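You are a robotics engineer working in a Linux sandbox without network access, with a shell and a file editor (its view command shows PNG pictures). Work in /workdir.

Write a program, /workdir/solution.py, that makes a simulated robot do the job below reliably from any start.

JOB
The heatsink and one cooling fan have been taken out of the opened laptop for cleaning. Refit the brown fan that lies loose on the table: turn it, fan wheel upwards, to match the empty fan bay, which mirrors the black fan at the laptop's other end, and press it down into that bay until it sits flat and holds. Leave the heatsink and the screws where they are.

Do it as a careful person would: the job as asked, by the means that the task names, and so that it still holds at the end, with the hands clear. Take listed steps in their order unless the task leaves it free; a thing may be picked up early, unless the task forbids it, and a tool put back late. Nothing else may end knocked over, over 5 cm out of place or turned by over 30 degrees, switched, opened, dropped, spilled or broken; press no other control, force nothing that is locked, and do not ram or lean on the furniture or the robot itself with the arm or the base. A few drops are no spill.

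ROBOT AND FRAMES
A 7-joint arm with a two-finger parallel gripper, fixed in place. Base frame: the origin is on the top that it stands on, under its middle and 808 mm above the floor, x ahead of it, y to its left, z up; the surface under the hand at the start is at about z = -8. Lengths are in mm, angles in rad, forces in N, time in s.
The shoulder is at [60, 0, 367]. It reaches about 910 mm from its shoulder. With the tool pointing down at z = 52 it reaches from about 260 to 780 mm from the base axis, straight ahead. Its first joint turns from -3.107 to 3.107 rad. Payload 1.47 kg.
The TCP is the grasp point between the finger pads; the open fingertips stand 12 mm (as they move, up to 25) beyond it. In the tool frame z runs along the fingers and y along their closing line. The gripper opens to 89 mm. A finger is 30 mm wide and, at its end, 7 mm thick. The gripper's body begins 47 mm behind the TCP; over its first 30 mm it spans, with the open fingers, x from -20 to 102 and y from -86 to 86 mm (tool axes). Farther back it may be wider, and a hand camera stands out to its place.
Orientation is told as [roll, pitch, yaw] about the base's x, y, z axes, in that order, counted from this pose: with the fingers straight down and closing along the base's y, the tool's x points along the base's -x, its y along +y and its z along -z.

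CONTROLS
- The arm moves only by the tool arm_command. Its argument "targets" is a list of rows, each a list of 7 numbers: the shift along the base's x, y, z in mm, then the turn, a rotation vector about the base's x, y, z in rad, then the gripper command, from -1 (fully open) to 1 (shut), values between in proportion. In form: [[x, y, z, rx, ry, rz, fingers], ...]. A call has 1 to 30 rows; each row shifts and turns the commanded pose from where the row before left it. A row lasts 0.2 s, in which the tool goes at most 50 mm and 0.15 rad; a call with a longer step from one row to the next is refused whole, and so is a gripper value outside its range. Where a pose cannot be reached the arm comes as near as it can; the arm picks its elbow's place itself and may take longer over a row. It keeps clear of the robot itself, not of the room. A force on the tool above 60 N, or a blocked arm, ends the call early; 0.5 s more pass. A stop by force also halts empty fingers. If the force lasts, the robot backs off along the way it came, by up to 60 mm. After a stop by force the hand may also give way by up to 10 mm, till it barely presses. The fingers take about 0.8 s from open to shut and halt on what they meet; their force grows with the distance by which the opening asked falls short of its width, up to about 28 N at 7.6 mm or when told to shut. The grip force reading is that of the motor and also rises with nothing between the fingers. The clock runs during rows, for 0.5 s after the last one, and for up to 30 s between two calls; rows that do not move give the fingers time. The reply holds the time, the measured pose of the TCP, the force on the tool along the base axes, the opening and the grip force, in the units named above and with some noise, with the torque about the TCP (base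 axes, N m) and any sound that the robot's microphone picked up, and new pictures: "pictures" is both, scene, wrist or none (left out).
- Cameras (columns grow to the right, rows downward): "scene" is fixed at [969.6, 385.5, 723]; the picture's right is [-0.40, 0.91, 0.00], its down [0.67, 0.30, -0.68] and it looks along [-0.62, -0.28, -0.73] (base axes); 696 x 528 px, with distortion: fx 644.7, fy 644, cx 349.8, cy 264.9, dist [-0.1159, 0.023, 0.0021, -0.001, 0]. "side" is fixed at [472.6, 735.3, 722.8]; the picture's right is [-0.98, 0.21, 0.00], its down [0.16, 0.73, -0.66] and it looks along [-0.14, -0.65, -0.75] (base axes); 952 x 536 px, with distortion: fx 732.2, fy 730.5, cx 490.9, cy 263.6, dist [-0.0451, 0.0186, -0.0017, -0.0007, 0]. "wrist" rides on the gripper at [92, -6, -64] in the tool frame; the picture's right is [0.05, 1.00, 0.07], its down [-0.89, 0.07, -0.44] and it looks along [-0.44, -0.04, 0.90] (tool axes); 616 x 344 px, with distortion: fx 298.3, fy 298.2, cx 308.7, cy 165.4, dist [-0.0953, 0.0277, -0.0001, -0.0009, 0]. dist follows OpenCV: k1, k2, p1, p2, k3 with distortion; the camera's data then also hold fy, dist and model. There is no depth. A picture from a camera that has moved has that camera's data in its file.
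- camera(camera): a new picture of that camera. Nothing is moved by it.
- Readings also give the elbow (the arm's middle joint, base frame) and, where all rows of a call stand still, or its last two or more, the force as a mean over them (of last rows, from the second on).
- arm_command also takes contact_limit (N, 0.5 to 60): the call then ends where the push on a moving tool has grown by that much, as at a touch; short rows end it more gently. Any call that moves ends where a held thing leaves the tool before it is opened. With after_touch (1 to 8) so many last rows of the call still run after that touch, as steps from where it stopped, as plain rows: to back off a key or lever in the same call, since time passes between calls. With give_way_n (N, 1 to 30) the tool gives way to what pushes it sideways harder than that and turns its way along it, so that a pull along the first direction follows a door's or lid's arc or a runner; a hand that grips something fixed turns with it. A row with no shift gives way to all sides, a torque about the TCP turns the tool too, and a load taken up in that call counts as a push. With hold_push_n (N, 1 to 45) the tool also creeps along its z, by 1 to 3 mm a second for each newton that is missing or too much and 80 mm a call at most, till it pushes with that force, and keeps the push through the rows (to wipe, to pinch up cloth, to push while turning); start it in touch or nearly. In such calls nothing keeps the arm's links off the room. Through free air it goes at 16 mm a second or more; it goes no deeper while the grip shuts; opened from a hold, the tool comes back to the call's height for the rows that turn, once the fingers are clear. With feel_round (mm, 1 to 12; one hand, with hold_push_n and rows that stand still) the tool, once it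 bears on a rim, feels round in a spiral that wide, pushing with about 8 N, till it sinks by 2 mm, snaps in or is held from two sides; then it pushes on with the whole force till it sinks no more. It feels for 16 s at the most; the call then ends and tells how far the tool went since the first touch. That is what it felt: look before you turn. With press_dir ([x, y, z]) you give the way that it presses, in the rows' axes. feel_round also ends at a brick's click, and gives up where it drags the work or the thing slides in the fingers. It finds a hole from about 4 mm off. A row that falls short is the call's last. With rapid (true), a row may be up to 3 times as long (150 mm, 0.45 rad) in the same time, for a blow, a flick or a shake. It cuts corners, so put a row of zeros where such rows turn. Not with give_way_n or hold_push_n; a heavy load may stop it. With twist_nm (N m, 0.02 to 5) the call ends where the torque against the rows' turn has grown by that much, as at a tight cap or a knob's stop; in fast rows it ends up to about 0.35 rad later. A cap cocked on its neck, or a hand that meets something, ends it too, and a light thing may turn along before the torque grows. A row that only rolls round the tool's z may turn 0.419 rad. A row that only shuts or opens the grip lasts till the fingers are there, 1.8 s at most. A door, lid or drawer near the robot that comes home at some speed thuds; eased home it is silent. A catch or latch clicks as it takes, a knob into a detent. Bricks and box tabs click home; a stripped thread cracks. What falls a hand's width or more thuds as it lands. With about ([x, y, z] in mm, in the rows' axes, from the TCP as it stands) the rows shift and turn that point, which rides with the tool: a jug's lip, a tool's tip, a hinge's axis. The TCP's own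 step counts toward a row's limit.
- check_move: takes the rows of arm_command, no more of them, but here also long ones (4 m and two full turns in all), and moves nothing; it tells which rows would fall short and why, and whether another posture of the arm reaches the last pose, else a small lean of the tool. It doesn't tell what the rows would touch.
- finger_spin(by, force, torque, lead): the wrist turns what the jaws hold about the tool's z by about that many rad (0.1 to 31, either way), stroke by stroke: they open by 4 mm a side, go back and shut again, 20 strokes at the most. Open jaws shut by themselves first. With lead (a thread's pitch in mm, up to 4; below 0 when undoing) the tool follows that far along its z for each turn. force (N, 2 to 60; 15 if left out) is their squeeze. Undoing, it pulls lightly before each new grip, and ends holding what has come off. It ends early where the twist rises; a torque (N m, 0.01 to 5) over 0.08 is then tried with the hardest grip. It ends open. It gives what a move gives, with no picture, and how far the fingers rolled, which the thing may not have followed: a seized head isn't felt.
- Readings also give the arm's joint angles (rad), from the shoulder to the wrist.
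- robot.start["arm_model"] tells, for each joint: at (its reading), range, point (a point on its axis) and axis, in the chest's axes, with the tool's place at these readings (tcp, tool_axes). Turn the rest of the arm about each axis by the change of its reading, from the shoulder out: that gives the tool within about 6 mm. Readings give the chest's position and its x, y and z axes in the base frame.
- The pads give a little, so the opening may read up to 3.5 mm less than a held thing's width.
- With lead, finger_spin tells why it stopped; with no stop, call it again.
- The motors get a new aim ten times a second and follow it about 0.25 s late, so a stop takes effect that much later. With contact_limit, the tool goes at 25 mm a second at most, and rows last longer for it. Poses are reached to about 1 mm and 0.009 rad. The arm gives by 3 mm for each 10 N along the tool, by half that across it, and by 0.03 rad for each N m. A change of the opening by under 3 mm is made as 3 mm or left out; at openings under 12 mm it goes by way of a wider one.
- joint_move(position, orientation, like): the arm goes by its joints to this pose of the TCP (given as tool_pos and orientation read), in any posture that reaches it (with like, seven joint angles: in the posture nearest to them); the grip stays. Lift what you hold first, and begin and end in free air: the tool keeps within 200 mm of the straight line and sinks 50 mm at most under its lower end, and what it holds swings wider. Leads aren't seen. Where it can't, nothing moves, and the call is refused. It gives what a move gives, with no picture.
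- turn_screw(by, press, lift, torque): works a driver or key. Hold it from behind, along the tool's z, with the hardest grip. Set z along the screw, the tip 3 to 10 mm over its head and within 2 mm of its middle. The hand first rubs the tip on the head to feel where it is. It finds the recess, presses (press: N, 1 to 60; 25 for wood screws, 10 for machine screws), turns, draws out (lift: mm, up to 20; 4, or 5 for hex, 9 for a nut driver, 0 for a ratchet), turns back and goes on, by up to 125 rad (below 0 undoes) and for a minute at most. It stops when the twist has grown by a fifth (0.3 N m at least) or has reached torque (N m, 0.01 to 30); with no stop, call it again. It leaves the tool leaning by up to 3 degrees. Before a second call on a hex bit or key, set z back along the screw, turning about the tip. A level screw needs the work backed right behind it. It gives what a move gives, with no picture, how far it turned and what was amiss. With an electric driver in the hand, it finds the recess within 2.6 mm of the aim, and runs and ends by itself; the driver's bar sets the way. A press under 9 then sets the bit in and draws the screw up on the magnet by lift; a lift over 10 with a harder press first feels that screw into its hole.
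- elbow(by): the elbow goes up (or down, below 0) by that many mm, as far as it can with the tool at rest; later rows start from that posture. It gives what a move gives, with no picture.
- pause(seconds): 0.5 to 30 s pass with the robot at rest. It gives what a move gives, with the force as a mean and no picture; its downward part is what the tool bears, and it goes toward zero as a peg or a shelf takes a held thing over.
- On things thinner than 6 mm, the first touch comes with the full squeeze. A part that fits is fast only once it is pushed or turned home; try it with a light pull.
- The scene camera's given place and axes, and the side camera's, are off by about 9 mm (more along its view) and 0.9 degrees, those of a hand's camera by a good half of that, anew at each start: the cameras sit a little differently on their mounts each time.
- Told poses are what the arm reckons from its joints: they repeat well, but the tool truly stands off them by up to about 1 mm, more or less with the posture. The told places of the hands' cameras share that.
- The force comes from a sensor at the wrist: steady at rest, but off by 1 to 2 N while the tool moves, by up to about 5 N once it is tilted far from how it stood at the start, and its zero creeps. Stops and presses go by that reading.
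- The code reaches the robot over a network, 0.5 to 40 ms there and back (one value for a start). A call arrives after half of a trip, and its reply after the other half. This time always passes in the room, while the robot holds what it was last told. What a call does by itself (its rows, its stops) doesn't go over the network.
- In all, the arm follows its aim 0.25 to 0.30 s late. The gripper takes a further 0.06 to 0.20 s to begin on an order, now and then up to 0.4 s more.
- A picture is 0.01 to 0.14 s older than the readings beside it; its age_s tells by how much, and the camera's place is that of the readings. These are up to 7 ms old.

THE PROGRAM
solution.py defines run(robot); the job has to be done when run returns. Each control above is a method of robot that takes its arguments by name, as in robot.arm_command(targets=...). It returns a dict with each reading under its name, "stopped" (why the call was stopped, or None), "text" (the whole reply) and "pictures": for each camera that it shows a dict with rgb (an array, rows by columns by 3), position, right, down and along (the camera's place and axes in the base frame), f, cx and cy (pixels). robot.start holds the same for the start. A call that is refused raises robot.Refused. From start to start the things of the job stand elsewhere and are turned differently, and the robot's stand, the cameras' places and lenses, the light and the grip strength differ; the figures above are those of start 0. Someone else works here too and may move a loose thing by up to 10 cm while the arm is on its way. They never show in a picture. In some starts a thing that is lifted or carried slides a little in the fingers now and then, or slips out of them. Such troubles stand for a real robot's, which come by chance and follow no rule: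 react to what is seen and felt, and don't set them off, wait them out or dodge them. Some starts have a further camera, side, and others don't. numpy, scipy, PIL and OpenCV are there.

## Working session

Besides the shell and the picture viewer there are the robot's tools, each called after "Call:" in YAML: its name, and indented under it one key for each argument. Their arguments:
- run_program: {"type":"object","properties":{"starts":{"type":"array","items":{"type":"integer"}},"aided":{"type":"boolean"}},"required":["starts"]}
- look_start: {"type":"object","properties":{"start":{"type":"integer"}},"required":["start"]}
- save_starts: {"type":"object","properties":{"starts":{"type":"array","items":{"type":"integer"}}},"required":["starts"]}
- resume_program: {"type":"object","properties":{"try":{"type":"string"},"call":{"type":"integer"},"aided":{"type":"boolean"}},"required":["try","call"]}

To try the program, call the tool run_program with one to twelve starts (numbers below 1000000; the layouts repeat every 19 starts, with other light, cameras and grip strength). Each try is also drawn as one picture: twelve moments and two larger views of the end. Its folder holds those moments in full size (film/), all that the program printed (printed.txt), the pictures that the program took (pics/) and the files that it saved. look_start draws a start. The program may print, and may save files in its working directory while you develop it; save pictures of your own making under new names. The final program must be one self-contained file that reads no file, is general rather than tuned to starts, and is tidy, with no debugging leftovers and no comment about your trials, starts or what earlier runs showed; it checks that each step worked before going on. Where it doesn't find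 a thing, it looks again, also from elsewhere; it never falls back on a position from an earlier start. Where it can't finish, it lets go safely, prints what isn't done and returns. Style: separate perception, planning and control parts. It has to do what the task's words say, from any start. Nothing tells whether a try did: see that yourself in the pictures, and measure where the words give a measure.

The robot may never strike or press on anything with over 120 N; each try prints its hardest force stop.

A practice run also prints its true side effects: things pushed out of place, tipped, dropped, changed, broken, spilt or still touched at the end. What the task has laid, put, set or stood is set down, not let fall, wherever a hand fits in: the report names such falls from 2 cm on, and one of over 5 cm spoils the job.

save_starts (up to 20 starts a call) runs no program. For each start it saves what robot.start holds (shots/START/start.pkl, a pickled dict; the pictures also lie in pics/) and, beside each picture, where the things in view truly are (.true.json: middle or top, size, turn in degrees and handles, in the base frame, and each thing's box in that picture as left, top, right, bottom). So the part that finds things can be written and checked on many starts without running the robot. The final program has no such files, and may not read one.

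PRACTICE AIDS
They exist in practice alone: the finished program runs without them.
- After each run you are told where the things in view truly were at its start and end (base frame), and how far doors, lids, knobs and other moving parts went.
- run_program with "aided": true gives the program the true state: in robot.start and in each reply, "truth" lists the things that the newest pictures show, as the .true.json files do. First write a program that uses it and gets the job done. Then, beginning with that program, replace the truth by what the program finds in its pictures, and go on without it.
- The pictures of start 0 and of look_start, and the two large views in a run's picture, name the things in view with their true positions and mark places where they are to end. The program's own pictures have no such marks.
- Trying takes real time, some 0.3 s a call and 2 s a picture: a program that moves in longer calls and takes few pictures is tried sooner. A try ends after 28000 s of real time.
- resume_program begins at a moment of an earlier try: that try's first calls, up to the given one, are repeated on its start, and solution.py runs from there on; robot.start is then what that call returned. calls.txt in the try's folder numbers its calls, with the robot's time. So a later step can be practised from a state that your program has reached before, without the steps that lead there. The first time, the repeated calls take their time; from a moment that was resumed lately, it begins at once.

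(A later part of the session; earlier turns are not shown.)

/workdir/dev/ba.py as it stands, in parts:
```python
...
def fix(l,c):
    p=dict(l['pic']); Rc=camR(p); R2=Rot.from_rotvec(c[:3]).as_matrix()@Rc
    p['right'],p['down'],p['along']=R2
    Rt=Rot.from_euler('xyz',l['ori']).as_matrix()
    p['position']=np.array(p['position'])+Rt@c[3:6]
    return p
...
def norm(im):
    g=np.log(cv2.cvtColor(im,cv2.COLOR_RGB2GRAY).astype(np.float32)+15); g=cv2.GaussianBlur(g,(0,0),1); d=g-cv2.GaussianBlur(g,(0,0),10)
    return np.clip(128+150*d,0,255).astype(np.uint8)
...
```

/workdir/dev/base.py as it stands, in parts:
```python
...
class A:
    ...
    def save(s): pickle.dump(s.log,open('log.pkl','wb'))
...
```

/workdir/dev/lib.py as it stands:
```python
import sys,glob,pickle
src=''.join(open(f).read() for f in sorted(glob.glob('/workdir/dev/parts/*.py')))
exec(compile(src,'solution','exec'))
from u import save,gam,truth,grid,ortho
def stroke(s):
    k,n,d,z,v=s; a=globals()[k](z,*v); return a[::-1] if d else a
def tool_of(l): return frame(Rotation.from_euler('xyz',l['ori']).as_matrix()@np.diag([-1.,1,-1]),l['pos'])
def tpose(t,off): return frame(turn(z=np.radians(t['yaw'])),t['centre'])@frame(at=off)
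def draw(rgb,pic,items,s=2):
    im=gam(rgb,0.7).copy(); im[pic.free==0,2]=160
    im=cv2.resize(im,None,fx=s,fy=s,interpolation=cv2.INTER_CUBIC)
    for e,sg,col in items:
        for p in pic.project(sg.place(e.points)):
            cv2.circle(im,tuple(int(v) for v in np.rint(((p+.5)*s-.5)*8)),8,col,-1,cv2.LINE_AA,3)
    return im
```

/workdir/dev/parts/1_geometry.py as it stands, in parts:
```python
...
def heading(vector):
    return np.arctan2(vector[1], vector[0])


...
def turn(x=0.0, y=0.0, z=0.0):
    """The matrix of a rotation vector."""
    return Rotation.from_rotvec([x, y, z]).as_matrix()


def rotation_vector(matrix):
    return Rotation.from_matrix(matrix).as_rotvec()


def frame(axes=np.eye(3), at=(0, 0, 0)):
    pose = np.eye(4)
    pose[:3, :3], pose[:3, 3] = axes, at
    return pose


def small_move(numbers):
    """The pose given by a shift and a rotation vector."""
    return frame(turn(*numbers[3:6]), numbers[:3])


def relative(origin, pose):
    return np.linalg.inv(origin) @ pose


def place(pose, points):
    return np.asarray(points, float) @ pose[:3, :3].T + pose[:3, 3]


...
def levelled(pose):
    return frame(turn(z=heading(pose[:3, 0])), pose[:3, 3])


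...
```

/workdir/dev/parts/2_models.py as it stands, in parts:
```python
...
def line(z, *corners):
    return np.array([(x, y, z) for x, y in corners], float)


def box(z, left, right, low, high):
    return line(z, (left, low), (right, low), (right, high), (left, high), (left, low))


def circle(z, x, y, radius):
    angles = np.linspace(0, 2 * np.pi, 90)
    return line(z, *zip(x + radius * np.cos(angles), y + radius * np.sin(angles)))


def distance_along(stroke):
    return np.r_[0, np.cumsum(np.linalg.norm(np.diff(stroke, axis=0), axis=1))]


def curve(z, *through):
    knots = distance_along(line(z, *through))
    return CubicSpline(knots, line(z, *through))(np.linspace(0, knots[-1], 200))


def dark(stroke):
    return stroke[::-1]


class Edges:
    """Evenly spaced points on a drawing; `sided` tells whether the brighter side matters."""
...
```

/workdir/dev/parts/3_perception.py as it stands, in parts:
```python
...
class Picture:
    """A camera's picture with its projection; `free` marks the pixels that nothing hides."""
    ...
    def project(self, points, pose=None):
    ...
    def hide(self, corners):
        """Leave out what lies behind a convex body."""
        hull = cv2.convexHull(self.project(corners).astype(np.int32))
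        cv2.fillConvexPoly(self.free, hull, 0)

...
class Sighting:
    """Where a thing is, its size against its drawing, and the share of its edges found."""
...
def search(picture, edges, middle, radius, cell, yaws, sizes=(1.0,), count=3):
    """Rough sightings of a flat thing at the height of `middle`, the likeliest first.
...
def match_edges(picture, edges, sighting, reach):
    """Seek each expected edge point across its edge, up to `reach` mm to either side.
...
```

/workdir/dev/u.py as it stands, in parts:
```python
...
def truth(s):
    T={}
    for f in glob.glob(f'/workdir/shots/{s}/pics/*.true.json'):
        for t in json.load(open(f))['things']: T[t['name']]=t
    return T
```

View /workdir/pics/a.png

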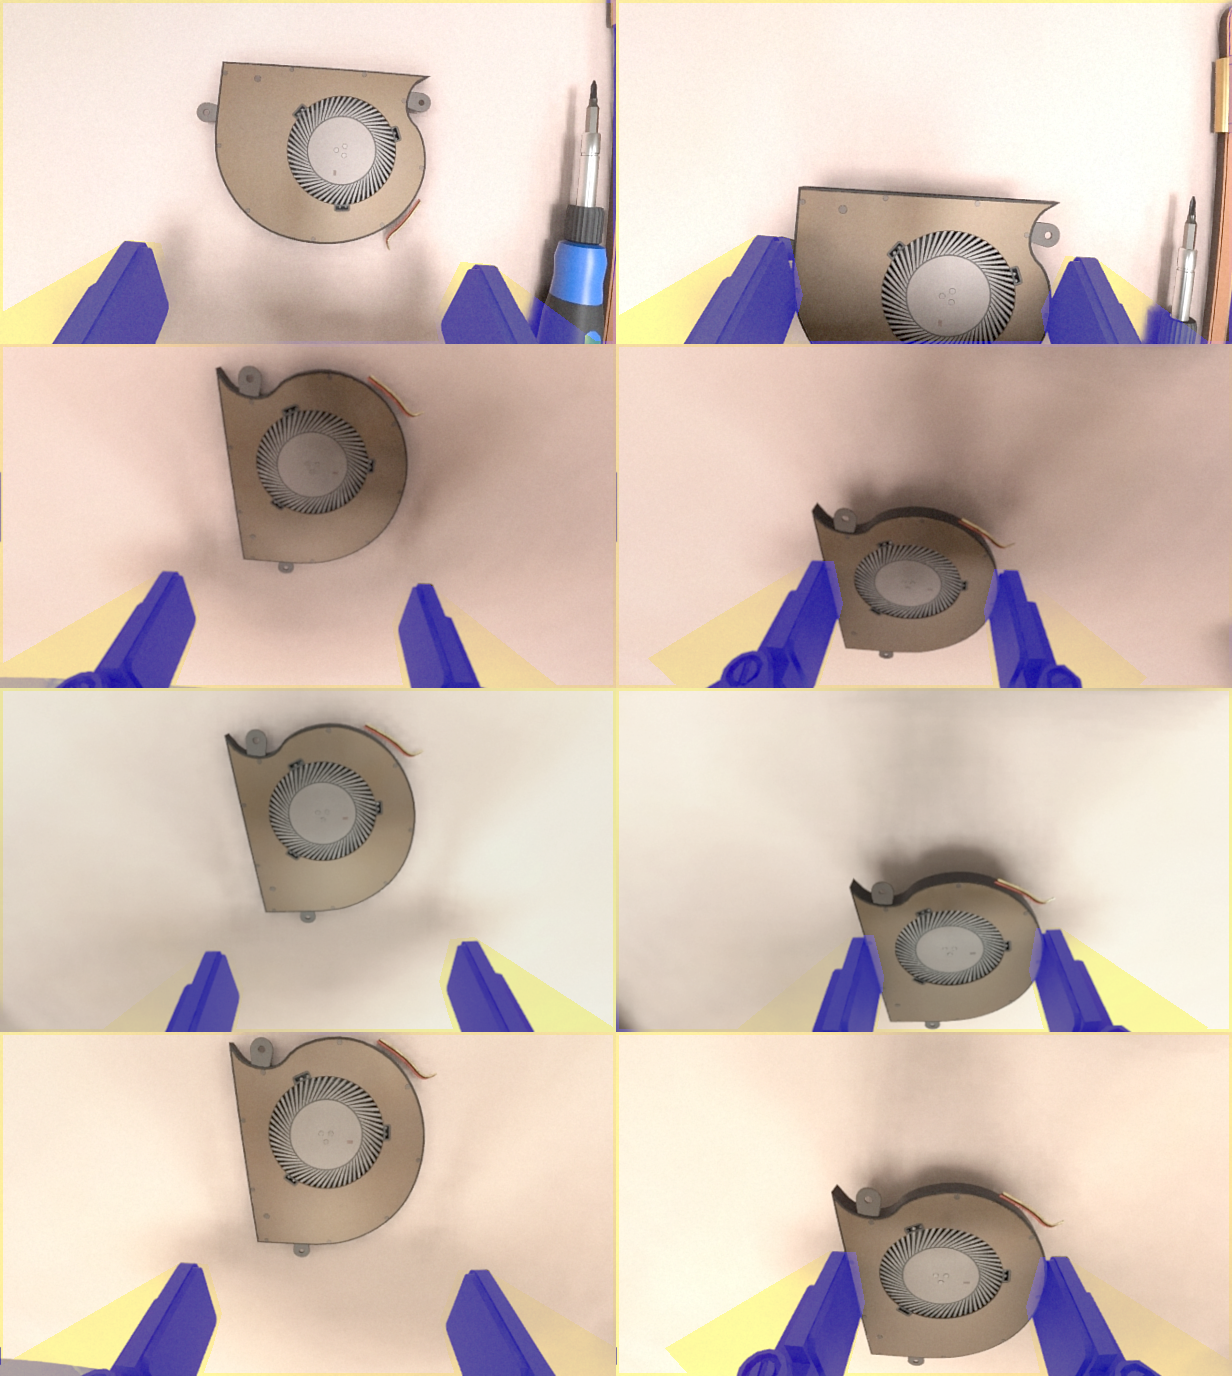

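```bash
cd /workdir/dev; cat > refine.py <<'E'
from lib import *
import lib, raw, copy, time
from ba import fix
from scipy.sparse import lil_matrix
lib.MOUNT_FREEDOM=[8,8,8,.012,.012,.012]
def tip(w): return np.interp(w,[0,20,40,66,78,89],[24.1,25,23.9,19.5,16.1,11.9])
def finger(w,s):
    t=tip(w)
    return [(x*a,s*(w/2+y),t-b) for x in(-1,1) for a,b,ys in ((13,-1,(0,9)),(16,12,(0,12)),(17,45,(0,25))) for y in ys]
C=pickle.load(open('C.pkl','rb')); C['004_start0']=np.array([-2.5e-3,-6.2e-3,6.3e-3,-4.28,1.81,10.4])
def pic(l,d):
    p=Picture(l['pic']); p.pose=Picture(fix(l,C[d])).pose; p.rgb=l['pic']['rgb']
    for s in (-1,1): p.hide(place(tool_of(l),finger(l['opening'],s)))
    return p
def pack(M): return np.concatenate([np.r_[s[3],np.ravel(s[4])] for s in M])
def unpackM(M,x):
    o=[];i=0
    for s in M:
        n=np.size(s[4]); o.append((*s[:3],x[i],x[i+1:i+1+n].reshape(np.shape(s[4])).tolist())); i+=n+1
    return o
def at(s,fr):
    a=stroke(s); k=distance_along(a); return np.stack([np.interp(fr*k[-1],k,a[:,j]) for j in range(3)],1)
def improve(M,obs,reach,freez=True):
    out=[]
    for s in M:
        e=Edges([stroke(s)],0.7); n=len(e.points); Ln=distance_along(stroke(s))[-1]; fr=(np.arange(n)*0.7+0.35)/Ln
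        ms=[];inview=0
        for p,sg in obs:
            P,px,nr,iv=match_edges(p,e,sg,reach); inview+=iv
            if len(P): ms.append((p,sg,np.argmin(np.linalg.norm(P[:,None]-e.points,axis=2),1),px,nr))
        x0=pack([s]); w=np.ones(len(x0))*1.0; w[0]=0.3 if freez or s[1]=='hub' else 1e3
        def res(x):
            P=at(unpackM([s],x)[0],fr)
            return np.concatenate([np.sum((p.project(sg.place(P[i]))-px)*nr,1) for p,sg,i,px,nr in ms]+[(x-x0)*w])
        r=least_squares(res,x0,loss='cauchy',f_scale=0.5)
        out.append(unpackM([s],r.x)[0]); improve.info.append('%-16s inl %.2f med %.2f'%(s[1],(np.abs(r.fun)<0.8).sum()/inview,np.median(np.abs(r.fun))))
    return out
if __name__=='__main__':
    R={}
    for d in C:
        L=pickle.load(open(f'../runs/{d}/log.pkl','rb'))
        R[d]=[[pic(l,d) for l in L if l['tag'] in('bay','bay1')],Sighting(tpose(L[0]['T']['opened laptop'],[-117.9,-26.3,3])),L]
    M=raw.BAY
    for it in range(4):
        E=Edges([stroke(s) for s in M],1.5); obs=[]
        for d,r in R.items():
            t=time.time()
            r[1]=fit(r[0],E,r[1],[5,5,3,.02,.02,.05,1e-5],[4,2,1] if it==0 else [1,.7],calibrate=it>1); obs+=[(p,r[1]) for p in r[0]]
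            rel=relative(tpose(r[2][0]['T']['opened laptop'],[-117.9,-26.3,3]),r[1].pose); me=relative(r[0][0].told_pose,r[0][0].pose)
            if it in(0,3): print(d,rel[:3,3].round(2),np.degrees(rotation_vector(rel[:3,:3])).round(2),round(r[1].support,2),me[:3,3].round(2),round(time.time()-t,2))
        improve.info=[]; M=improve(M,obs,1.5 if it==0 else 0.8)
    for s,i in zip(M,improve.info): print(i,round(s[3],1),np.round(s[4],1).tolist())
    pickle.dump((M,{d:(relative(r[0][0].told_pose,r[0][0].pose),r[1].pose) for d,r in R.items()}),open('bay.pkl','wb'))
E
python refine.py
```

```text
009_start8 [-0.93 -1.38  1.14] [0.75 1.02 0.57] 0.45 [ 1.08 -2.95  5.  ] 0.17
010_start9 [ 0.12 -2.11  1.11] [0.71 0.69 0.48] 0.51 [-2.63 -0.02  0.17] 0.15
010_start10 [-0.33 -0.77 -0.17] [1.03 0.62 0.25] 0.62 [-7.42  4.22  4.19] 0.14
010_start11 [0.07 0.17 0.12] [ 0.45  0.57 -0.1 ] 0.59 [-0.42  1.56 -2.01] 0.14
010_start13 [-0.1  -0.83  0.96] [0.6  0.52 0.57] 0.6 [ -0.53  -6.41 -12.87] 0.14
004_start0 [-0.97 -1.01  0.38] [ 0.69 -0.08 -0.16] 0.56 [  1.29   0.92 -11.28] 0.12
009_start8 [-1.17 -1.12  0.4 ] [0.58 0.61 0.5 ] 0.88 [ 1.01 -3.3   5.48] 0.18
010_start9 [-0.22 -2.14  0.78] [0.64 0.26 0.52] 0.89 [-2.82 -0.58  0.19] 0.17
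010_start10 [-0.59 -0.77 -0.82] [0.85 0.34 0.19] 0.92 [-7.72  4.26  4.49] 0.16
010_start11 [-0.03  0.07 -0.2 ] [ 0.11  0.3  -0.12] 0.9 [-0.63  1.53 -2.25] 0.16
010_start13 [-0.22 -0.95  0.44] [0.38 0.22 0.56] 0.92 [ -0.63  -6.29 -12.92] 0.16
004_start0 [-0.78 -0.69  2.15] [ 0.38  0.2  -0.13] 0.93 [  1.38   1.24 -12.37] 0.13
orange plate     inl 0.96 med 0.27 -4.7 [[-41.6, 60.2], [-41.5, 48.7], [-34.0, 48.2], [-29.7, 42.0]]
orange plate     inl 0.93 med 0.30 -4.8 [[-18.7, 42.8], [-14.0, 47.2], [-14.3, 60.1]]
audio ribbon     inl 0.97 med 0.18 -6.2 [[-11.1, 62.8], [29.7, 62.6]]
audio ribbon     inl 0.98 med 0.20 -6.1 [[38.2, 63.7], [29.8, 69.0], [-35.8, 69.5]]
board            inl 0.92 med 0.28 -3.9 [[32.5, 45.1], [19.2, 45.1], [19.6, 41.4], [25.9, 35.3], [30.5, 28.8], [34.4, 19.6], [59.8, 23.5], [71.2, 31.5], [118.4, 32.0], [119.2, 14.0]]
processor        inl 0.91 med 0.24 -3.9 [65.7, 103.4, -13.7, 10.9]
shield           inl 0.84 med 0.39 0.3 [49.8, 124.6, -67.8, -25.2]
standoff         inl 0.94 med 0.23 -1.9 [58.5, 15.3, 2.5]
standoff         inl 0.99 med 0.24 -1.8 [95.5, 18.2, 2.5]
screw            inl 0.88 med 0.27 -3.3 [105.8, 42.1, 4.4]
chip             inl 0.98 med 0.22 -3.8 [39.3, 46.5, 23.5, 30.9]
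socket           inl 0.94 med 0.28 -2.1 [69.2, 76.7, 38.1, 43.2]
touchpad ribbon  inl 0.92 med 0.28 -5.4 [[89.7, 84.1], [89.5, 63.7], [90.1, 50.2]]
touchpad ribbon  inl 0.92 med 0.35 -4.7 [[101.1, 49.3], [100.5, 57.0], [100.7, 83.8]]
touchpad plate   inl 0.93 med 0.34 -6.7 [[-3.9, 74.6], [49.0, 74.4], [85.1, 84.8]]
gold disc        inl 0.92 med 0.27 -3.5 [7.5, -42.0, 3.8]
tab              inl 0.90 med 0.27 -4.3 [[-21.5, -37.0], [-18.9, -47.1], [-7.0, -46.8]]
board strip      inl 0.88 med 0.24 -3.9 [[17.9, -60.4], [3.8, -59.0], [-39.2, -58.8]]
label            inl 0.95 med 0.28 -2.1 [19.9, 45.4, -77.2, -69.5]
hinge plate      inl 0.90 med 0.25 -3.1 [[-7.9, -69.8], [-36.1, -70.2], [-35.6, -82.3], [-16.5, -82.2]]
power ribbon     inl 0.92 med 0.24 -1.3 [[-45.5, -68.0], [-45.4, -82.0]]
power ribbon     inl 0.86 med 0.30 -2.6 [[-39.9, -82.0], [-39.9, -68.0]]
pad              inl 0.83 med 0.31 -1.9 [-54.4, -48.3, -63.1, -49.1]
```

```bash
cd /workdir/dev; cat > refine2.py <<'E'
from refine import *
M,K=pickle.load(open('bay.pkl','rb'))
R={}
for d in C:
    L=pickle.load(open(f'../runs/{d}/log.pkl','rb'))
    R[d]=[[pic(l,d) for l in L if l['tag'] in('bay','bay1')],Sighting(levelled(K[d][1])),L]
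    for p in R[d][0]: p.pose=p.told_pose@K[d][0]
for it in range(4):
    E=Edges([stroke(s) for s in M],1.5); obs=[]
    for d,r in R.items():
        f=.02 if '10' in d[-2:] else 1e-6
        r[1]=fit(r[0],E,r[1],[5,5,3,f,f,.05,1e-6],[1,.7],calibrate=it>1); obs+=[(p,r[1]) for p in r[0]]
    improve.info=[]; M=improve(M,obs,0.8)
E=Edges([stroke(s) for s in M],1.5)
for d,r in R.items():
    r[1]=fit(r[0],E,r[1],[5,5,3,.02,.02,.05,.03],[1,.7],calibrate=True)
    rel=relative(tpose(r[2][0]['T']['opened laptop'],[-117.9,-26.3,3]),r[1].pose); me=relative(r[0][0].told_pose,r[0][0].pose)
    print(d,rel[:3,3].round(2),np.degrees(rotation_vector(rel[:3,:3])).round(2),round(r[1].size,4),round(r[1].support,2),me[:3,3].round(2))
    K[d]=(me,r[1].pose)
F=raw.FAN; G={}
def pic2(l,d):
    p=pic(l,d); p.pose=p.told_pose@K[d][0]; return p
for d,r in R.items():
    ls=[l for l in r[2] if l['tag'] in('fan','pre')]
    G[d]=[[pic2(l,d) for l in ls],Sighting(tpose(ls[-1]['T']['brown cooling fan'],[0,0,3])),tpose(ls[-1]['T']['brown cooling fan'],[0,0,3])]
for it in range(5):
    E=Edges([stroke(s) for s in F],1); obs=[]
    for d,g in G.items():
        g[1]=fit(g[0],E,g[1],[5,5,3,1e-6,1e-6,.05,1e-6] if it<4 else [5,5,3,.05,.05,.05,.03],[3,1.5,1] if it==0 else [1,.7]); obs+=[(p,g[1]) for p in g[0]]
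        rel=relative(g[2],g[1].pose)
        if it==4: print(d,rel[:3,3].round(2),np.degrees(rotation_vector(rel[:3,:3])).round(2),round(g[1].size,4),round(g[1].support,2))
    if it<4: improve.info=[]; F=improve(F,obs,0.8,False)
for s,i in zip(F,improve.info): print(i,round(s[3],1),np.round(s[4],1).tolist())
pickle.dump((M,F,K),open('models.pkl','wb'))
save('a',np.vstack([np.hstack([draw(p.rgb,p,[(E,G[d][1],(0,255,0))],3)[:,500:1400] for p in G[d][0][-2:]])[y:y+800] for d,y in (('010_start11',100),('009_start8',150))]))
E
python refine2.py
```

```text
009_start8 [-1.29 -0.89  0.2 ] [0.11 0.2  0.41] 1.0004 0.9 [ 1.1  -3.26  5.3 ]
010_start9 [-0.22 -1.91  0.61] [ 0.15 -0.12  0.4 ] 0.9981 0.91 [-2.76 -0.39  0.28]
010_start10 [-0.71 -0.56 -1.03] [ 0.42 -0.02  0.1 ] 1.0005 0.95 [-7.74  4.15  4.34]
010_start11 [-0.12  0.26 -0.42] [-0.3  -0.07 -0.19] 0.9996 0.93 [-0.68  1.44 -2.3 ]
010_start13 [-0.33 -0.75  0.22] [-0.01 -0.12  0.48] 1.0008 0.94 [ -0.61  -6.33 -13.12]
004_start0 [-0.81 -0.42  4.52] [-0.12 -0.06 -0.21] 1.0015 0.95 [  1.04   2.5  -14.88]
009_start8 [-0.28 -0.11  0.11] [0.01 0.4  0.84] 1.0007 0.98
010_start9 [ 0.24 -0.37  0.67] [ 0.35 -0.71  1.34] 0.9958 0.97
010_start10 [-0.    1.09 -0.97] [ 0.11 -0.1   1.63] 1.0006 0.96
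010_start11 [ 0.11  2.06 -0.37] [ 0.05 -0.02  1.19] 1.0 0.92
010_start13 [ 0.76  0.9  -0.33] [ 0.06 -0.13  1.54] 1.0039 0.92
004_start0 [ 0.01 -0.13  4.07] [-0.46  0.    0.91] 0.9998 0.93
outlet           inl 0.95 med 0.24 0.0 [[-33.6, 41.0], [-33.6, -36.5], [-8.1, -37.8]]
back             inl 0.94 med 0.23 -0.0 [[-7.5, -37.6], [-0.0, -37.1], [8.6, -34.9], [19.2, -28.7], [23.5, -24.9], [34.0, 4.7], [29.3, 25.5], [19.3, 37.9], [9.9, 42.9], [2.3, 44.4], [-4.8, 43.7], [-9.8, 42.2], [-13.7, 39.7], [-16.3, 37.3], [-23.5, 35.6], [-28.4, 37.0], [-33.0, 41.1]]
hub              inl 0.99 med 0.21 -0.1 [-2.4, 11.4, 13.1]
intake           inl 0.89 med 0.28 0.4 [-2.4, 11.4, 21.3]
```

View /workdir/pics/a.png

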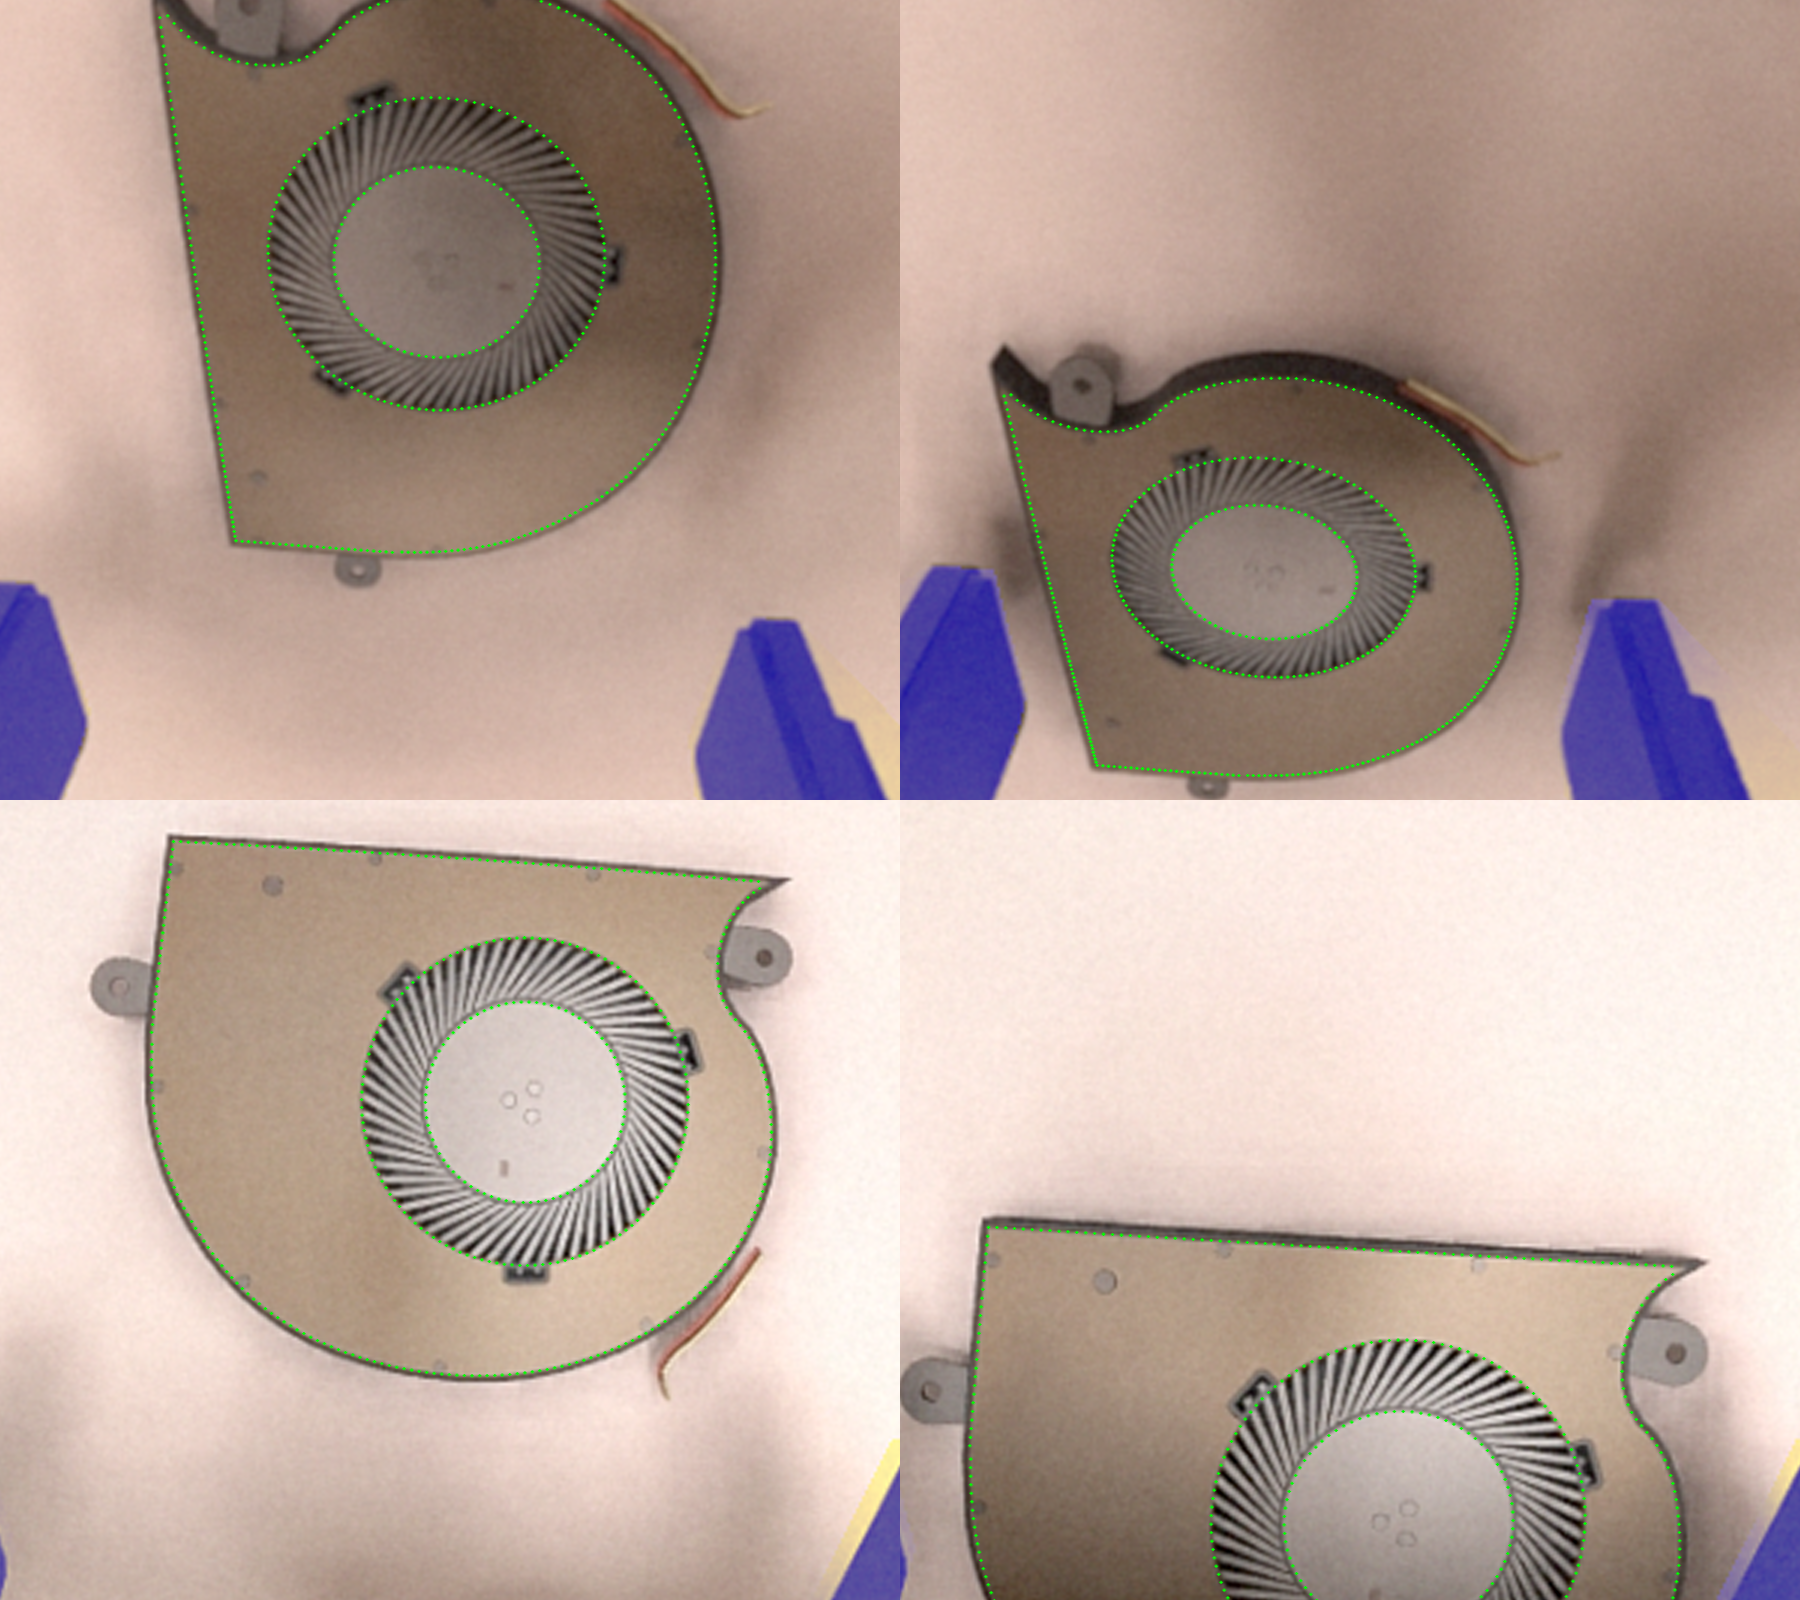

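```bash
cd /workdir/dev; cat > t2.py <<'E'
from refine import *
M,F,K=pickle.load(open('models.pkl','rb'))
EB=Edges([stroke(s) for s in M],1.5); EF=Edges([stroke(s) for s in F],1)
K['004_start0']=(small_move([1.3,.9,-11.3,*rotation_vector(K['004_start0'][0][:3,:3])]),K['004_start0'][1])
for d in ('006_start0','007_start0'): C[d]=C['004_start0']; K[d]=K['004_start0']
def show(r): return f'{r[:3,3].round(2)} {np.degrees(rotation_vector(r[:3,:3])).round(2)}'
for d in ['009_start8','010_start11','006_start0','007_start0','010_start10','010_start13']:
    L=pickle.load(open(f'../runs/{d}/log.pkl','rb')); print(d)
    ps=[]
    for l in L:
        if l['tag'] not in('lift','over','over2','touch','placed','pressed'): continue
        p=pic(l,d); p.pose=p.told_pose@K[d][0]
        g=tpose(l['T']['brown cooling fan'],[0,0,3])@frame(turn(z=.02))
        f=fit([p],EF,Sighting(g),[5,5,3,.1,.1,.1,1e-6],[4,2,1,.7])
        p.hide(f.place(EF.points*1.1))
        b=fit([p],EB,Sighting(K[d][1]),[3,3,1,.005,.005,.03,1e-6],[4,2,1,.7])
        print('  ',l['tag'],'seat',show(relative(b.pose,f.pose)),round(f.support,2),round(b.support,2),'| bay',show(relative(K[d][1],b.pose)),'| hand',show(relative(tool_of(l)@frame(np.diag([-1,1,-1])),f.pose)) if l['tag'][0]!='p' else '')
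E
python t2.py
```

```text
009_start8
   lift seat [  63.26 -230.44   21.14] [-0.41 -0.09 -1.73] 0.94 0.0 | bay [-0.  0.  0.] [ 0.  0. -0.] | hand [  8.48  -3.6  -13.02] [ -0.46 -31.81   0.52]
   over seat [-1.43  0.79 20.29] [-0.45  0.1   0.09] 0.94 0.43 | bay [0.12 0.17 0.11] [ 0.   -0.    0.03] | hand [  8.21  -3.36 -12.66] [ -0.58 -31.79   0.45]
   over2 seat [-1.4   0.7   7.17] [-0.43  0.09  0.14] 0.96 0.41 | bay [ 0.27 -0.02 -0.06] [ 0.01 -0.02 -0.02] | hand [  8.26  -3.61 -12.86] [ -0.55 -31.82   0.46]
   touch seat [-1.24  0.74  1.31] [-0.45  0.07  0.15] 0.94 0.43 | bay [ 0.14 -0.21 -0.08] [-0.03 -0.06 -0.02] | hand [  8.43  -3.72 -12.73] [ -0.53 -31.88   0.53]
   placed seat [ 1.14  1.3  -0.7 ] [-0.06  0.24  1.17] 0.99 0.95 | bay [ 0.36 -0.26 -0.03] [-0.   -0.04  0.05] | hand 
   pressed seat [ 0.73  1.09 -0.5 ] [0.28 0.09 0.96] 0.98 0.91 | bay [ 0.13 -0.01  0.22] [-0.01 -0.07  0.13] | hand 
   pressed seat [ 0.71  1.14 -0.62] [-0.3  -0.12  1.23] 0.98 0.96 | bay [0.11 0.22 0.07] [ 0.04 -0.07  0.01] | hand 
   pressed seat [ 0.73  1.16 -0.47] [-0.05  0.05  1.13] 0.99 0.95 | bay [-0.    0.01  0.06] [ 0.04 -0.03  0.07] | hand 
010_start11
   lift seat [  74.43 -230.84   19.11] [ 0.15  0.12 -0.37] 0.79 0.0 | bay [-0.  0. -0.] [ 0.  0. -0.] | hand [  3.53   0.06 -14.21] [-2.000e-02  5.000e-02  9.042e+01]
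   over seat [ 0.48  2.27 20.79] [-0.85  0.81  0.66] 0.62 0.91 | bay [-0.1  -0.16  0.26] [0.03 0.07 0.04] | hand [  3.88  -0.08 -13.96] [-1.67 -0.56 90.67]
   over2 seat [0.24 1.91 7.4 ] [0.19 0.12 0.25] 0.9 0.88 | bay [0.01 0.2  0.14] [ 0.01  0.07 -0.01] | hand [  3.16  -0.12 -13.68] [-0.31 -0.3  90.23]
   touch seat [0.15 1.96 1.61] [0.05 0.02 0.41] 0.84 0.85 | bay [-0.23  0.39  0.34] [ 0.04  0.08 -0.01] | hand [  2.88  -0.12 -13.58] [-0.38 -0.33 90.39]
   placed seat [ 0.48  1.52 -0.59] [ 0.23 -0.04  0.45] 0.94 0.92 | bay [ 0.19  0.14 -0.08] [-0.02 -0.01 -0.01] | hand 
   pressed seat [ 0.63  1.02 -0.47] [ 0.06 -0.43  0.54] 0.93 0.92 | bay [-0.18  0.06 -0.1 ] [-0.07  0.06 -0.05] | hand 
   pressed seat [ 0.63  1.08 -0.56] [0.16 0.53 0.34] 0.92 0.96 | bay [ 0.02 -0.05  0.16] [0.03 0.09 0.02] | hand 
   pressed seat [ 0.67  1.07 -0.37] [ 0.04 -0.04  0.45] 0.95 0.93 | bay [0.13 0.21 0.03] [-0.01  0.01 -0.  ] | hand 
006_start0
   over seat [-0.69  2.03 12.47] [2.95 1.21 0.92] 0.95 0.81 | bay [ 0.11  0.14 -3.76] [ 0.08  0.13 -0.03] | hand [ -5.81   0.2  -12.64] [  3.14  -0.98 -89.49]
   touch seat [-0.22  2.51  1.39] [2.6  0.81 0.79] 0.91 0.78 | bay [ 0.01  0.01 -3.54] [ 0.17  0.16 -0.  ] | hand [ -6.09   0.03 -12.39] [  2.7   -1.02 -89.6 ]
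   placed seat [-0.28  3.07  0.4 ] [ 1.2  -0.82  0.29] 0.96 0.98 | bay [ 0.01 -0.02 -3.64] [-0.    0.05 -0.  ] | hand 
   pressed seat [ 0.71  1.13 -0.49] [0.34 0.11 1.1 ] 0.96 0.97 | bay [-0.2   0.06 -3.69] [-0.01  0.01 -0.05] | hand 
007_start0
   touch seat [0.21 0.73 0.29] [-0.38  0.12  1.32] 0.93 0.57 | bay [-0.88  0.12 -3.54] [ 0.19 -0.16 -0.23] | hand [ -7.02   0.13 -14.45] [ -0.1    0.21 -89.41]
   placed seat [ 0.18  1.17 -0.72] [0.27 0.24 0.95] 0.95 0.98 | bay [-0.99  0.33 -3.52] [ 0.01  0.01 -0.05] | hand 
   pressed seat [-0.25  2.39 -2.39] [ 0.94 -0.19  0.46] 0.93 0.61 | bay [-1.92  1.81 -1.79] [-0.64  0.43  0.46] | hand 
010_start10
   lift seat [  60.69 -248.44   21.63] [-0.02 -0.2   5.43] 0.91 0.0 | bay [-0.  0.  0.] [ 0. -0.  0.] | hand [  3.46   0.2  -14.21] [ 0.6   0.2  91.45]
   over seat [ 0.16  6.16 18.49] [0.25 0.77 0.56] 0.87 0.93 | bay [ 0.01  0.03 -0.14] [0.02 0.04 0.02] | hand [ 1.100e-01  1.000e-02 -1.554e+01] [-0.17  1.08 90.67]
   over2 seat [-0.02  5.85  6.16] [0.33 0.57 0.51] 0.94 0.9 | bay [ 0.12 -0.08 -0.06] [ 0.02 -0.03  0.05] | hand [  0.06  -0.02 -15.39] [ 0.1   0.92 90.66]
   touch seat [-0.62  6.27  2.51] [1.21 0.7  0.5 ] 0.91 0.88 | bay [-0.09  0.14 -0.09] [-0.29 -0.1   0.08] | hand [ -0.25  -0.29 -15.2 ] [ 0.55  1.28 90.67]
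   placed seat [0.11 6.18 1.6 ] [2.27 1.46 1.06] 0.9 0.97 | bay [-0.15 -0.02  0.02] [-0.04  0.01 -0.02] | hand 
   pressed seat [-0.17  6.01  1.39] [2.37 0.82 0.54] 0.87 0.93 | bay [-0.    0.04  0.13] [-0.08  0.01 -0.02] | hand 
   pressed seat [-0.13  6.07  1.27] [2.46 1.88 0.76] 0.88 0.97 | bay [ 0.04 -0.01  0.03] [ 0.02  0.04 -0.01] | hand 
   pressed seat [-0.1   6.06  1.49] [2.27 1.54 0.72] 0.89 0.96 | bay [ 0.06  0.11 -0.06] [-0.02  0.02 -0.02] | hand 
010_start13
   lift seat [  67.23 -232.49   20.05] [ 0.2  0.1 -1.3] 0.84 0.0 | bay [0. 0. 0.] [-0.  0.  0.] | hand [  1.68   0.04 -13.53] [ 0.16  0.13 91.18]
   over seat [-0.72  4.62 20.71] [ 0.05 -0.09  0.64] 0.86 0.89 | bay [-0.17  0.04  0.31] [-0.02  0.07  0.03] | hand [  1.51   0.22 -13.07] [ 0.17  0.13 90.92]
   over2 seat [-0.36  4.84  7.35] [-0.41 -0.3   0.82] 0.88 0.86 | bay [-0.2   0.07  0.08] [-0.01  0.06  0.05] | hand [  1.43   0.14 -13.16] [-2.000e-02 -4.000e-01  9.112e+01]
   touch seat [-0.23  4.88  2.77] [ 1.49 -0.44  0.78] 0.82 0.85 | bay [ 0.06  0.04 -0.07] [ 0.05 -0.03  0.07] | hand [  1.49   0.21 -13.37] [ 1.7   0.97 91.09]
   placed seat [-0.15  4.73  1.31] [2.52 1.57 0.89] 0.9 0.97 | bay [-0.16  0.02  0.11] [0.01 0.01 0.01] | hand 
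   pressed seat [1.86 4.64 1.53] [ 2.9  -0.43 -0.09] 0.94 0.95 | bay [0.03 0.15 0.21] [-0.04  0.03 -0.04] | hand 
   pressed seat [1.84 4.79 1.61] [ 2.61  0.64 -0.05] 0.92 0.95 | bay [-0.05  0.04  0.07] [0.04 0.06 0.02] | hand 
   pressed seat [1.88 4.74 1.67] [ 2.7   0.19 -0.09] 0.95 0.96 | bay [-0.08 -0.22  0.11] [ 0.01  0.01 -0.  ] | hand 
```

```bash
cd /workdir/dev; cat > gen.py <<'E'
from refine import *
M,F,K=pickle.load(open('models.pkl','rb'))
S=np.linalg.inv(frame(turn(z=np.radians(1.0)),(0.7,1.1,-0.5)))
f=lambda v:('%.1f'%v).replace('-0.0','0.0').removesuffix('.0')
for k,n,d,z,v in M:
    z+=0.5
    if k=='box': v=[(v[0],v[2]),(v[1],v[2]),(v[1],v[3]),(v[0],v[3])]; k='loop'
    if k=='circle': a=place(S,[*v[:2],0]); t=f'circle({f(z)}, {f(a[0])}, {f(a[1])}, {f(v[2])})'
    else: t=f'{k}({f(z)}, '+', '.join('(%s, %s)'%(f(a[0]),f(a[1])) for a in place(S,np.c_[v,np.zeros(len(v))]))+')'
    print('   ',('dark(%s)'%t if d else t)+',  #',n)
print()
S=np.linalg.inv(frame(at=(0.7,1.1,-0.5)))
for k,n,d,z,v in M:
    z+=0.5
    if k=='box': t=f'box({f(z)}, {f(v[0]-.7)}, {f(v[1]-.7)}, {f(v[2]-1.1)}, {f(v[3]-1.1)})'
    elif k=='circle': a=place(S,[*v[:2],0]); t=f'circle({f(z)}, {f(a[0])}, {f(a[1])}, {f(v[2])})'
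    else: t=f'{k}({f(z)}, '+', '.join('(%s, %s)'%(f(a[0]),f(a[1])) for a in place(S,np.c_[v,np.zeros(len(v))]))+')'
    print('   ',('dark(%s)'%t if d else t)+',  #',n)
S=frame(turn(z=np.radians(1.0)))
for k,n,d,z,v in F:
    if k=='circle': a=place(S,[*v[:2],0]); t=f'circle({f(z)}, {f(a[0])}, {f(a[1])}, {f(v[2])})'
    else: t=f'{k}({f(z)}, '+', '.join('(%s, %s)'%(f(a[0]),f(a[1])) for a in place(S,np.c_[v,np.zeros(len(v))]))+')'
    print('   ',('dark(%s)'%t if d else t)+',  #',n)
E
python gen.py | tail -28
```

```text
    line(-3.5, (-42.5, 59.1), (-42.3, 47.4), (-34.8, 47), (-30.5, 40.8)),  # orange plate
    line(-3.7, (-19.3, 41.7), (-14.8, 45.9), (-15.1, 59)),  # orange plate
    line(-5.1, (-11.8, 61.6), (29.1, 61.4)),  # audio ribbon
    line(-4.9, (37.4, 62.5), (29.1, 67.8), (-36.5, 68.3)),  # audio ribbon
    line(-3.4, (31.8, 43.9), (18.5, 43.9), (18.9, 40.2), (25.2, 34.1), (29.8, 27.6), (33.7, 18.4), (59.1, 22.3), (70.5, 30.3), (117.5, 30.9), (118.3, 13)),  # board
    box(-3.7, 65.1, 102.7, -14.8, 9.7),  # processor
    box(0.3, 49.3, 123.9, -68.9, -26.4),  # shield
    circle(-1.4, 57.9, 14.1, 2.5),  # standoff
    circle(-1.5, 94.9, 17, 2.5),  # standoff
    circle(-2.8, 105.1, 41, 4.4),  # screw
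    dark(box(-3.2, 38.7, 45.8, 22.3, 29.7)),  # chip
    box(-1.6, 68.6, 76, 37, 42.1),  # socket
    line(-4.7, (89, 83), (88.8, 62.4), (89.3, 49.1)),  # touchpad ribbon
    line(-4.2, (100.3, 48.2), (99.8, 55.9), (100.1, 82.7)),  # touchpad ribbon
    line(-5.6, (-4.5, 73.5), (48.2, 73.2), (84.4, 83.7)),  # touchpad plate
    circle(-3.1, 6.9, -43.3, 3.8),  # gold disc
    line(-3.8, (-22.3, -38.1), (-19.5, -48.4), (-7.7, -48.1)),  # tab
    line(-3.5, (17.2, -61.5), (3.1, -60.2), (-39.8, -60.3)),  # board strip
    box(-2, 19.3, 44.8, -78.4, -70.7),  # label
    line(-2.7, (-8.5, -71.1), (-36.7, -71.7), (-36.2, -83.7), (-17.1, -83.5)),  # hinge plate
    line(-0.8, (-46.1, -69.1), (-45.9, -83.1)),  # power ribbon
    line(-2.1, (-40.4, -83), (-40.5, -69)),  # power ribbon
    box(-1.2, -54.9, -48.8, -64.3, -50.4),  # pad
    line(0, (-34.3, 40.4), (-32.9, -37.1), (-7.4, -37.9)),  # outlet
    curve(0, (-6.8, -37.7), (0.6, -37.1), (9.3, -34.8), (19.7, -28.4), (23.9, -24.5), (33.9, 5.3), (28.8, 26), (18.6, 38.3), (9.2, 43.1), (1.5, 44.4), (-5.5, 43.6), (-10.5, 42), (-14.4, 39.4), (-17, 37), (-24.1, 35.2), (-29, 36.5), (-33.7, 40.5)),  # back
    circle(-0.1, -2.6, 11.3, 13.1),  # hub
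    dark(circle(0.4, -2.6, 11.3, 21.3)),  # intake
```

```bash
cd /workdir/dev; cat >> parts/2_models.py <<'E'
FAN_THICKNESS = 5.7
FAN_COVER = [
    line(0, (-34.3, 40.4), (-32.9, -37.1), (-7.4, -37.9)),
    curve(0, (-6.8, -37.7), (0.6, -37.1), (9.3, -34.8), (19.7, -28.4), (23.9, -24.5), (33.9, 5.3),
          (28.8, 26), (18.6, 38.3), (9.2, 43.1), (1.5, 44.4), (-5.5, 43.6), (-10.5, 42),
          (-14.4, 39.4), (-17, 37), (-24.1, 35.2), (-29, 36.5), (-33.7, 40.5)),
]
FAN_WHEEL = [circle(-0.1, -2.6, 11.3, 13.1), dark(circle(0.3, -2.6, 11.3, 21.3))]
ROUND_THE_BAY = [
    line(-3.6, (-42.5, 59.1), (-42.3, 47.4), (-34.8, 47), (-30.5, 40.8)),       # orange plate
    line(-3.6, (-19.3, 41.7), (-14.8, 45.9), (-15.1, 59)),
    line(-5, (-11.8, 61.6), (29.1, 61.4)),                                      # audio ribbon
    line(-5, (37.4, 62.5), (29.1, 67.8), (-36.5, 68.3)),
    line(-3.4, (31.8, 43.9), (18.5, 43.9), (18.9, 40.2), (25.2, 34.1),          # main board
         (29.8, 27.6), (33.7, 18.4), (59.1, 22.3), (70.5, 30.3), (117.5, 30.9), (118.3, 13)),
    line(-3.6, (-22.3, -38.1), (-19.5, -48.4), (-7.7, -48.1)),
    line(-3.5, (17.2, -61.5), (3.1, -60.2), (-39.8, -60.3)),
    box(-3.7, 65.1, 102.7, -14.8, 9.7),                                         # processor
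    box(0.3, 49.3, 123.9, -68.9, -26.4),                                        # memory shield
    circle(-1.4, 57.9, 14.1, 2.5), circle(-1.4, 94.9, 17, 2.5),                 # screw posts
    circle(-2.8, 105.1, 41, 4.4), circle(-3.1, 6.9, -43.3, 3.8),
    dark(box(-3.2, 38.7, 45.8, 22.3, 29.7)), box(-1.6, 68.6, 76, 37, 42.1),     # chip, socket
    line(-4.7, (89, 83), (88.8, 62.4), (89.3, 49.1)),                           # touchpad ribbon
    line(-4.2, (100.3, 48.2), (99.8, 55.9), (100.1, 82.7)),
    line(-5.6, (-4.5, 73.5), (48.2, 73.2), (84.4, 83.7)),                       # touchpad plate
    box(-2, 19.3, 44.8, -78.4, -70.7),                                          # display plug
    line(-2.7, (-8.5, -71.1), (-36.7, -71.7), (-36.2, -83.7), (-17.1, -83.5)),  # hinge plate
    line(-0.8, (-46.1, -69.1), (-45.9, -83.1)),                                 # button ribbon
    line(-2.1, (-40.4, -83), (-40.5, -69)),
    box(-1.2, -54.9, -48.8, -64.3, -50.4),                                      # pad
]
REST_OF_LAPTOP = [
    dark(box(-3, -63, 297, -100, 152)),                                         # case
    box(0, 84, 161, -95, -72),                                                  # drive
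    box(-3, 114, 139, 47, 89),                                                  # keyboard ribbon
    box(-5, 204, 276, 61, 82),                                                  # label
    line(-5, (144, 90), (144, 126), (-5, 126), (-5, 74)),                       # touchpad plate
    line(-3, (118, 13), (128, 6), (167, 1), (194, 1)),                          # main board
]
BLACK_FAN_AT = (232, 0, 0)

FAN = Edges(FAN_COVER + FAN_WHEEL, 1.0)
FAN_SHAPE = Edges(FAN_COVER + FAN_WHEEL, 1.0, sided=False)
BAY = Edges(ROUND_THE_BAY, 1.5)
LAPTOP = Edges(ROUND_THE_BAY + REST_OF_LAPTOP, 2.0)


E
cat > t3.py <<'E'
from lib import *
import time,os
for s in sorted(map(int,os.listdir('../shots'))):
    st=pickle.load(open(f'../shots/{s}/start.pkl','rb')); T=truth(s); out=f'{s:6d}'
    seat=tpose(T['opened laptop'],[-117.9,-26.3,3]); fan=tpose(T['brown cooling fan'],[0,0,3])
    for cam in ('scene','side'):
        p=Picture(st['pictures'][cam]); t=time.time()
        c=search(p,LAPTOP,np.array([450,0,10.]),600,3,np.radians(np.arange(0,360,2)),count=2); t1=time.time()-t
        r=relative(seat,c[0].pose); out+=f' | L {np.linalg.norm(r[:2,3]):3.0f} {np.degrees(heading(r[:,0])):4.0f} {c[0].support:.2f} {c[1].support:.2f}'
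        t=time.time()
        c=search(p,FAN_SHAPE,np.array([450,0,0.]),600,2,np.radians(np.arange(0,360,8)),count=5); t2=time.time()-t
        k=[i for i,x in enumerate(c) if np.linalg.norm(relative(fan,x.pose)[:2,3])<60]
        r=relative(fan,c[k[0] if k else 0].pose); out+=f' F {k} {np.linalg.norm(r[:2,3]):3.0f} {np.degrees(heading(r[:,0])):4.0f} {c[0].support:.2f} {c[1].support:.2f}'
    print(out,round(t1,1),round(t2,1),flush=True)
    if s>=18: break
E
python t3.py
```

```text
     0 | L  10   -0 0.64 0.29 F [0]  10    4 0.53 0.40 | L   7   -0 0.69 0.28 F [0]   8   -4 0.58 0.39 1.0 0.4
     1 | L  14    0 0.51 0.23 F [0]  14   -3 0.50 0.40 | L  18    0 0.65 0.29 F [0]  15    5 0.49 0.43 1.0 0.4
     2 | L  47    0 0.56 0.28 F [0]  49   -5 0.48 0.41 | L  13    0 0.55 0.25 F [0, 3]   9   -5 0.57 0.39 1.1 0.4
     3 | L  12    2 0.59 0.26 F [0]   5   -4 0.53 0.45 | L  12    2 0.66 0.29 F [0]  14    4 0.52 0.42 1.0 0.4
     4 | L  16    0 0.55 0.28 F [0]  24    1 0.53 0.37 | L   8    0 0.64 0.26 F [0, 3]  10    1 0.57 0.39 1.0 0.4
     5 | L  23    0 0.58 0.24 F [0]  23    4 0.53 0.40 | L   6    0 0.64 0.27 F [0]   6   -4 0.52 0.45 1.0 0.4
     6 | L   4    0 0.66 0.28 F [0]   7    4 0.49 0.37 | L   7    0 0.62 0.25 F [0, 2]   7    4 0.58 0.39 1.0 0.4
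     7 | L   6    2 0.60 0.29 F [0]   8   -3 0.52 0.42 | L  13    2 0.50 0.22 F [0]   8   -3 0.56 0.39 1.0 0.4
     8 | L 246 -179 0.24 0.21 F [] 313   -9 0.38 0.37 | L 231 -179 0.24 0.20 F [] 287   -9 0.42 0.38 1.0 0.4Traceback (most recent call last):
  File "/workdir/dev/t3.py", line 5, in <module>
    seat=tpose(T['opened laptop'],[-117.9,-26.3,3]); fan=tpose(T['brown cooling fan'],[0,0,3])
                                                               ~^^^^^^^^^^^^^^^^^^^^^
KeyError: 'brown cooling fan'
```

```bash
cd /workdir/dev; ls ../shots/8/pics ../shots/9/pics; python -c "
from u import *
ims=[]
for s in (8,9):
    st=pickle.load(open(f'../shots/{s}/start.pkl','rb')); T=truth(s); print({k:(v['centre'],v.get('yaw')) for k,v in T.items() if 'fan' in k or 'opened' in k})
    ims.append(np.hstack([st['pictures'][c]['rgb'][:528] for c in ('scene','side')]))
save('a',np.vstack(ims))
"
```

```text
../shots/8/pics:
000_scene.json
000_scene.png
000_scene.true.json
000_side.json
000_side.png
000_side.true.json
000_wrist.json
000_wrist.png
000_wrist.true.json

../shots/9/pics:
000_scene.json
000_scene.png
000_scene.true.json
000_side.json
000_side.png
000_side.true.json
000_wrist.json
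000_wrist.png
000_wrist.true.json
{'opened laptop': ([334.0, 640.0, 4.0], -93.0), 'black cooling fan': ([305.0, 534.0, 4.0], -93.0), 'right fan wheel': ([313.0, 527.0, 4.0], None), 'left fan wheel': ([92.0, 708.0, -5.0], None), 'brown cooling fan': ([80.0, 707.0, -5.0], -95.0)}
{'opened laptop': ([271.0, 585.0, 6.0], -91.0), 'black cooling fan': ([246.0, 478.0, 6.0], -91.0), 'right fan wheel': ([254.0, 471.0, 6.0], None)}
```

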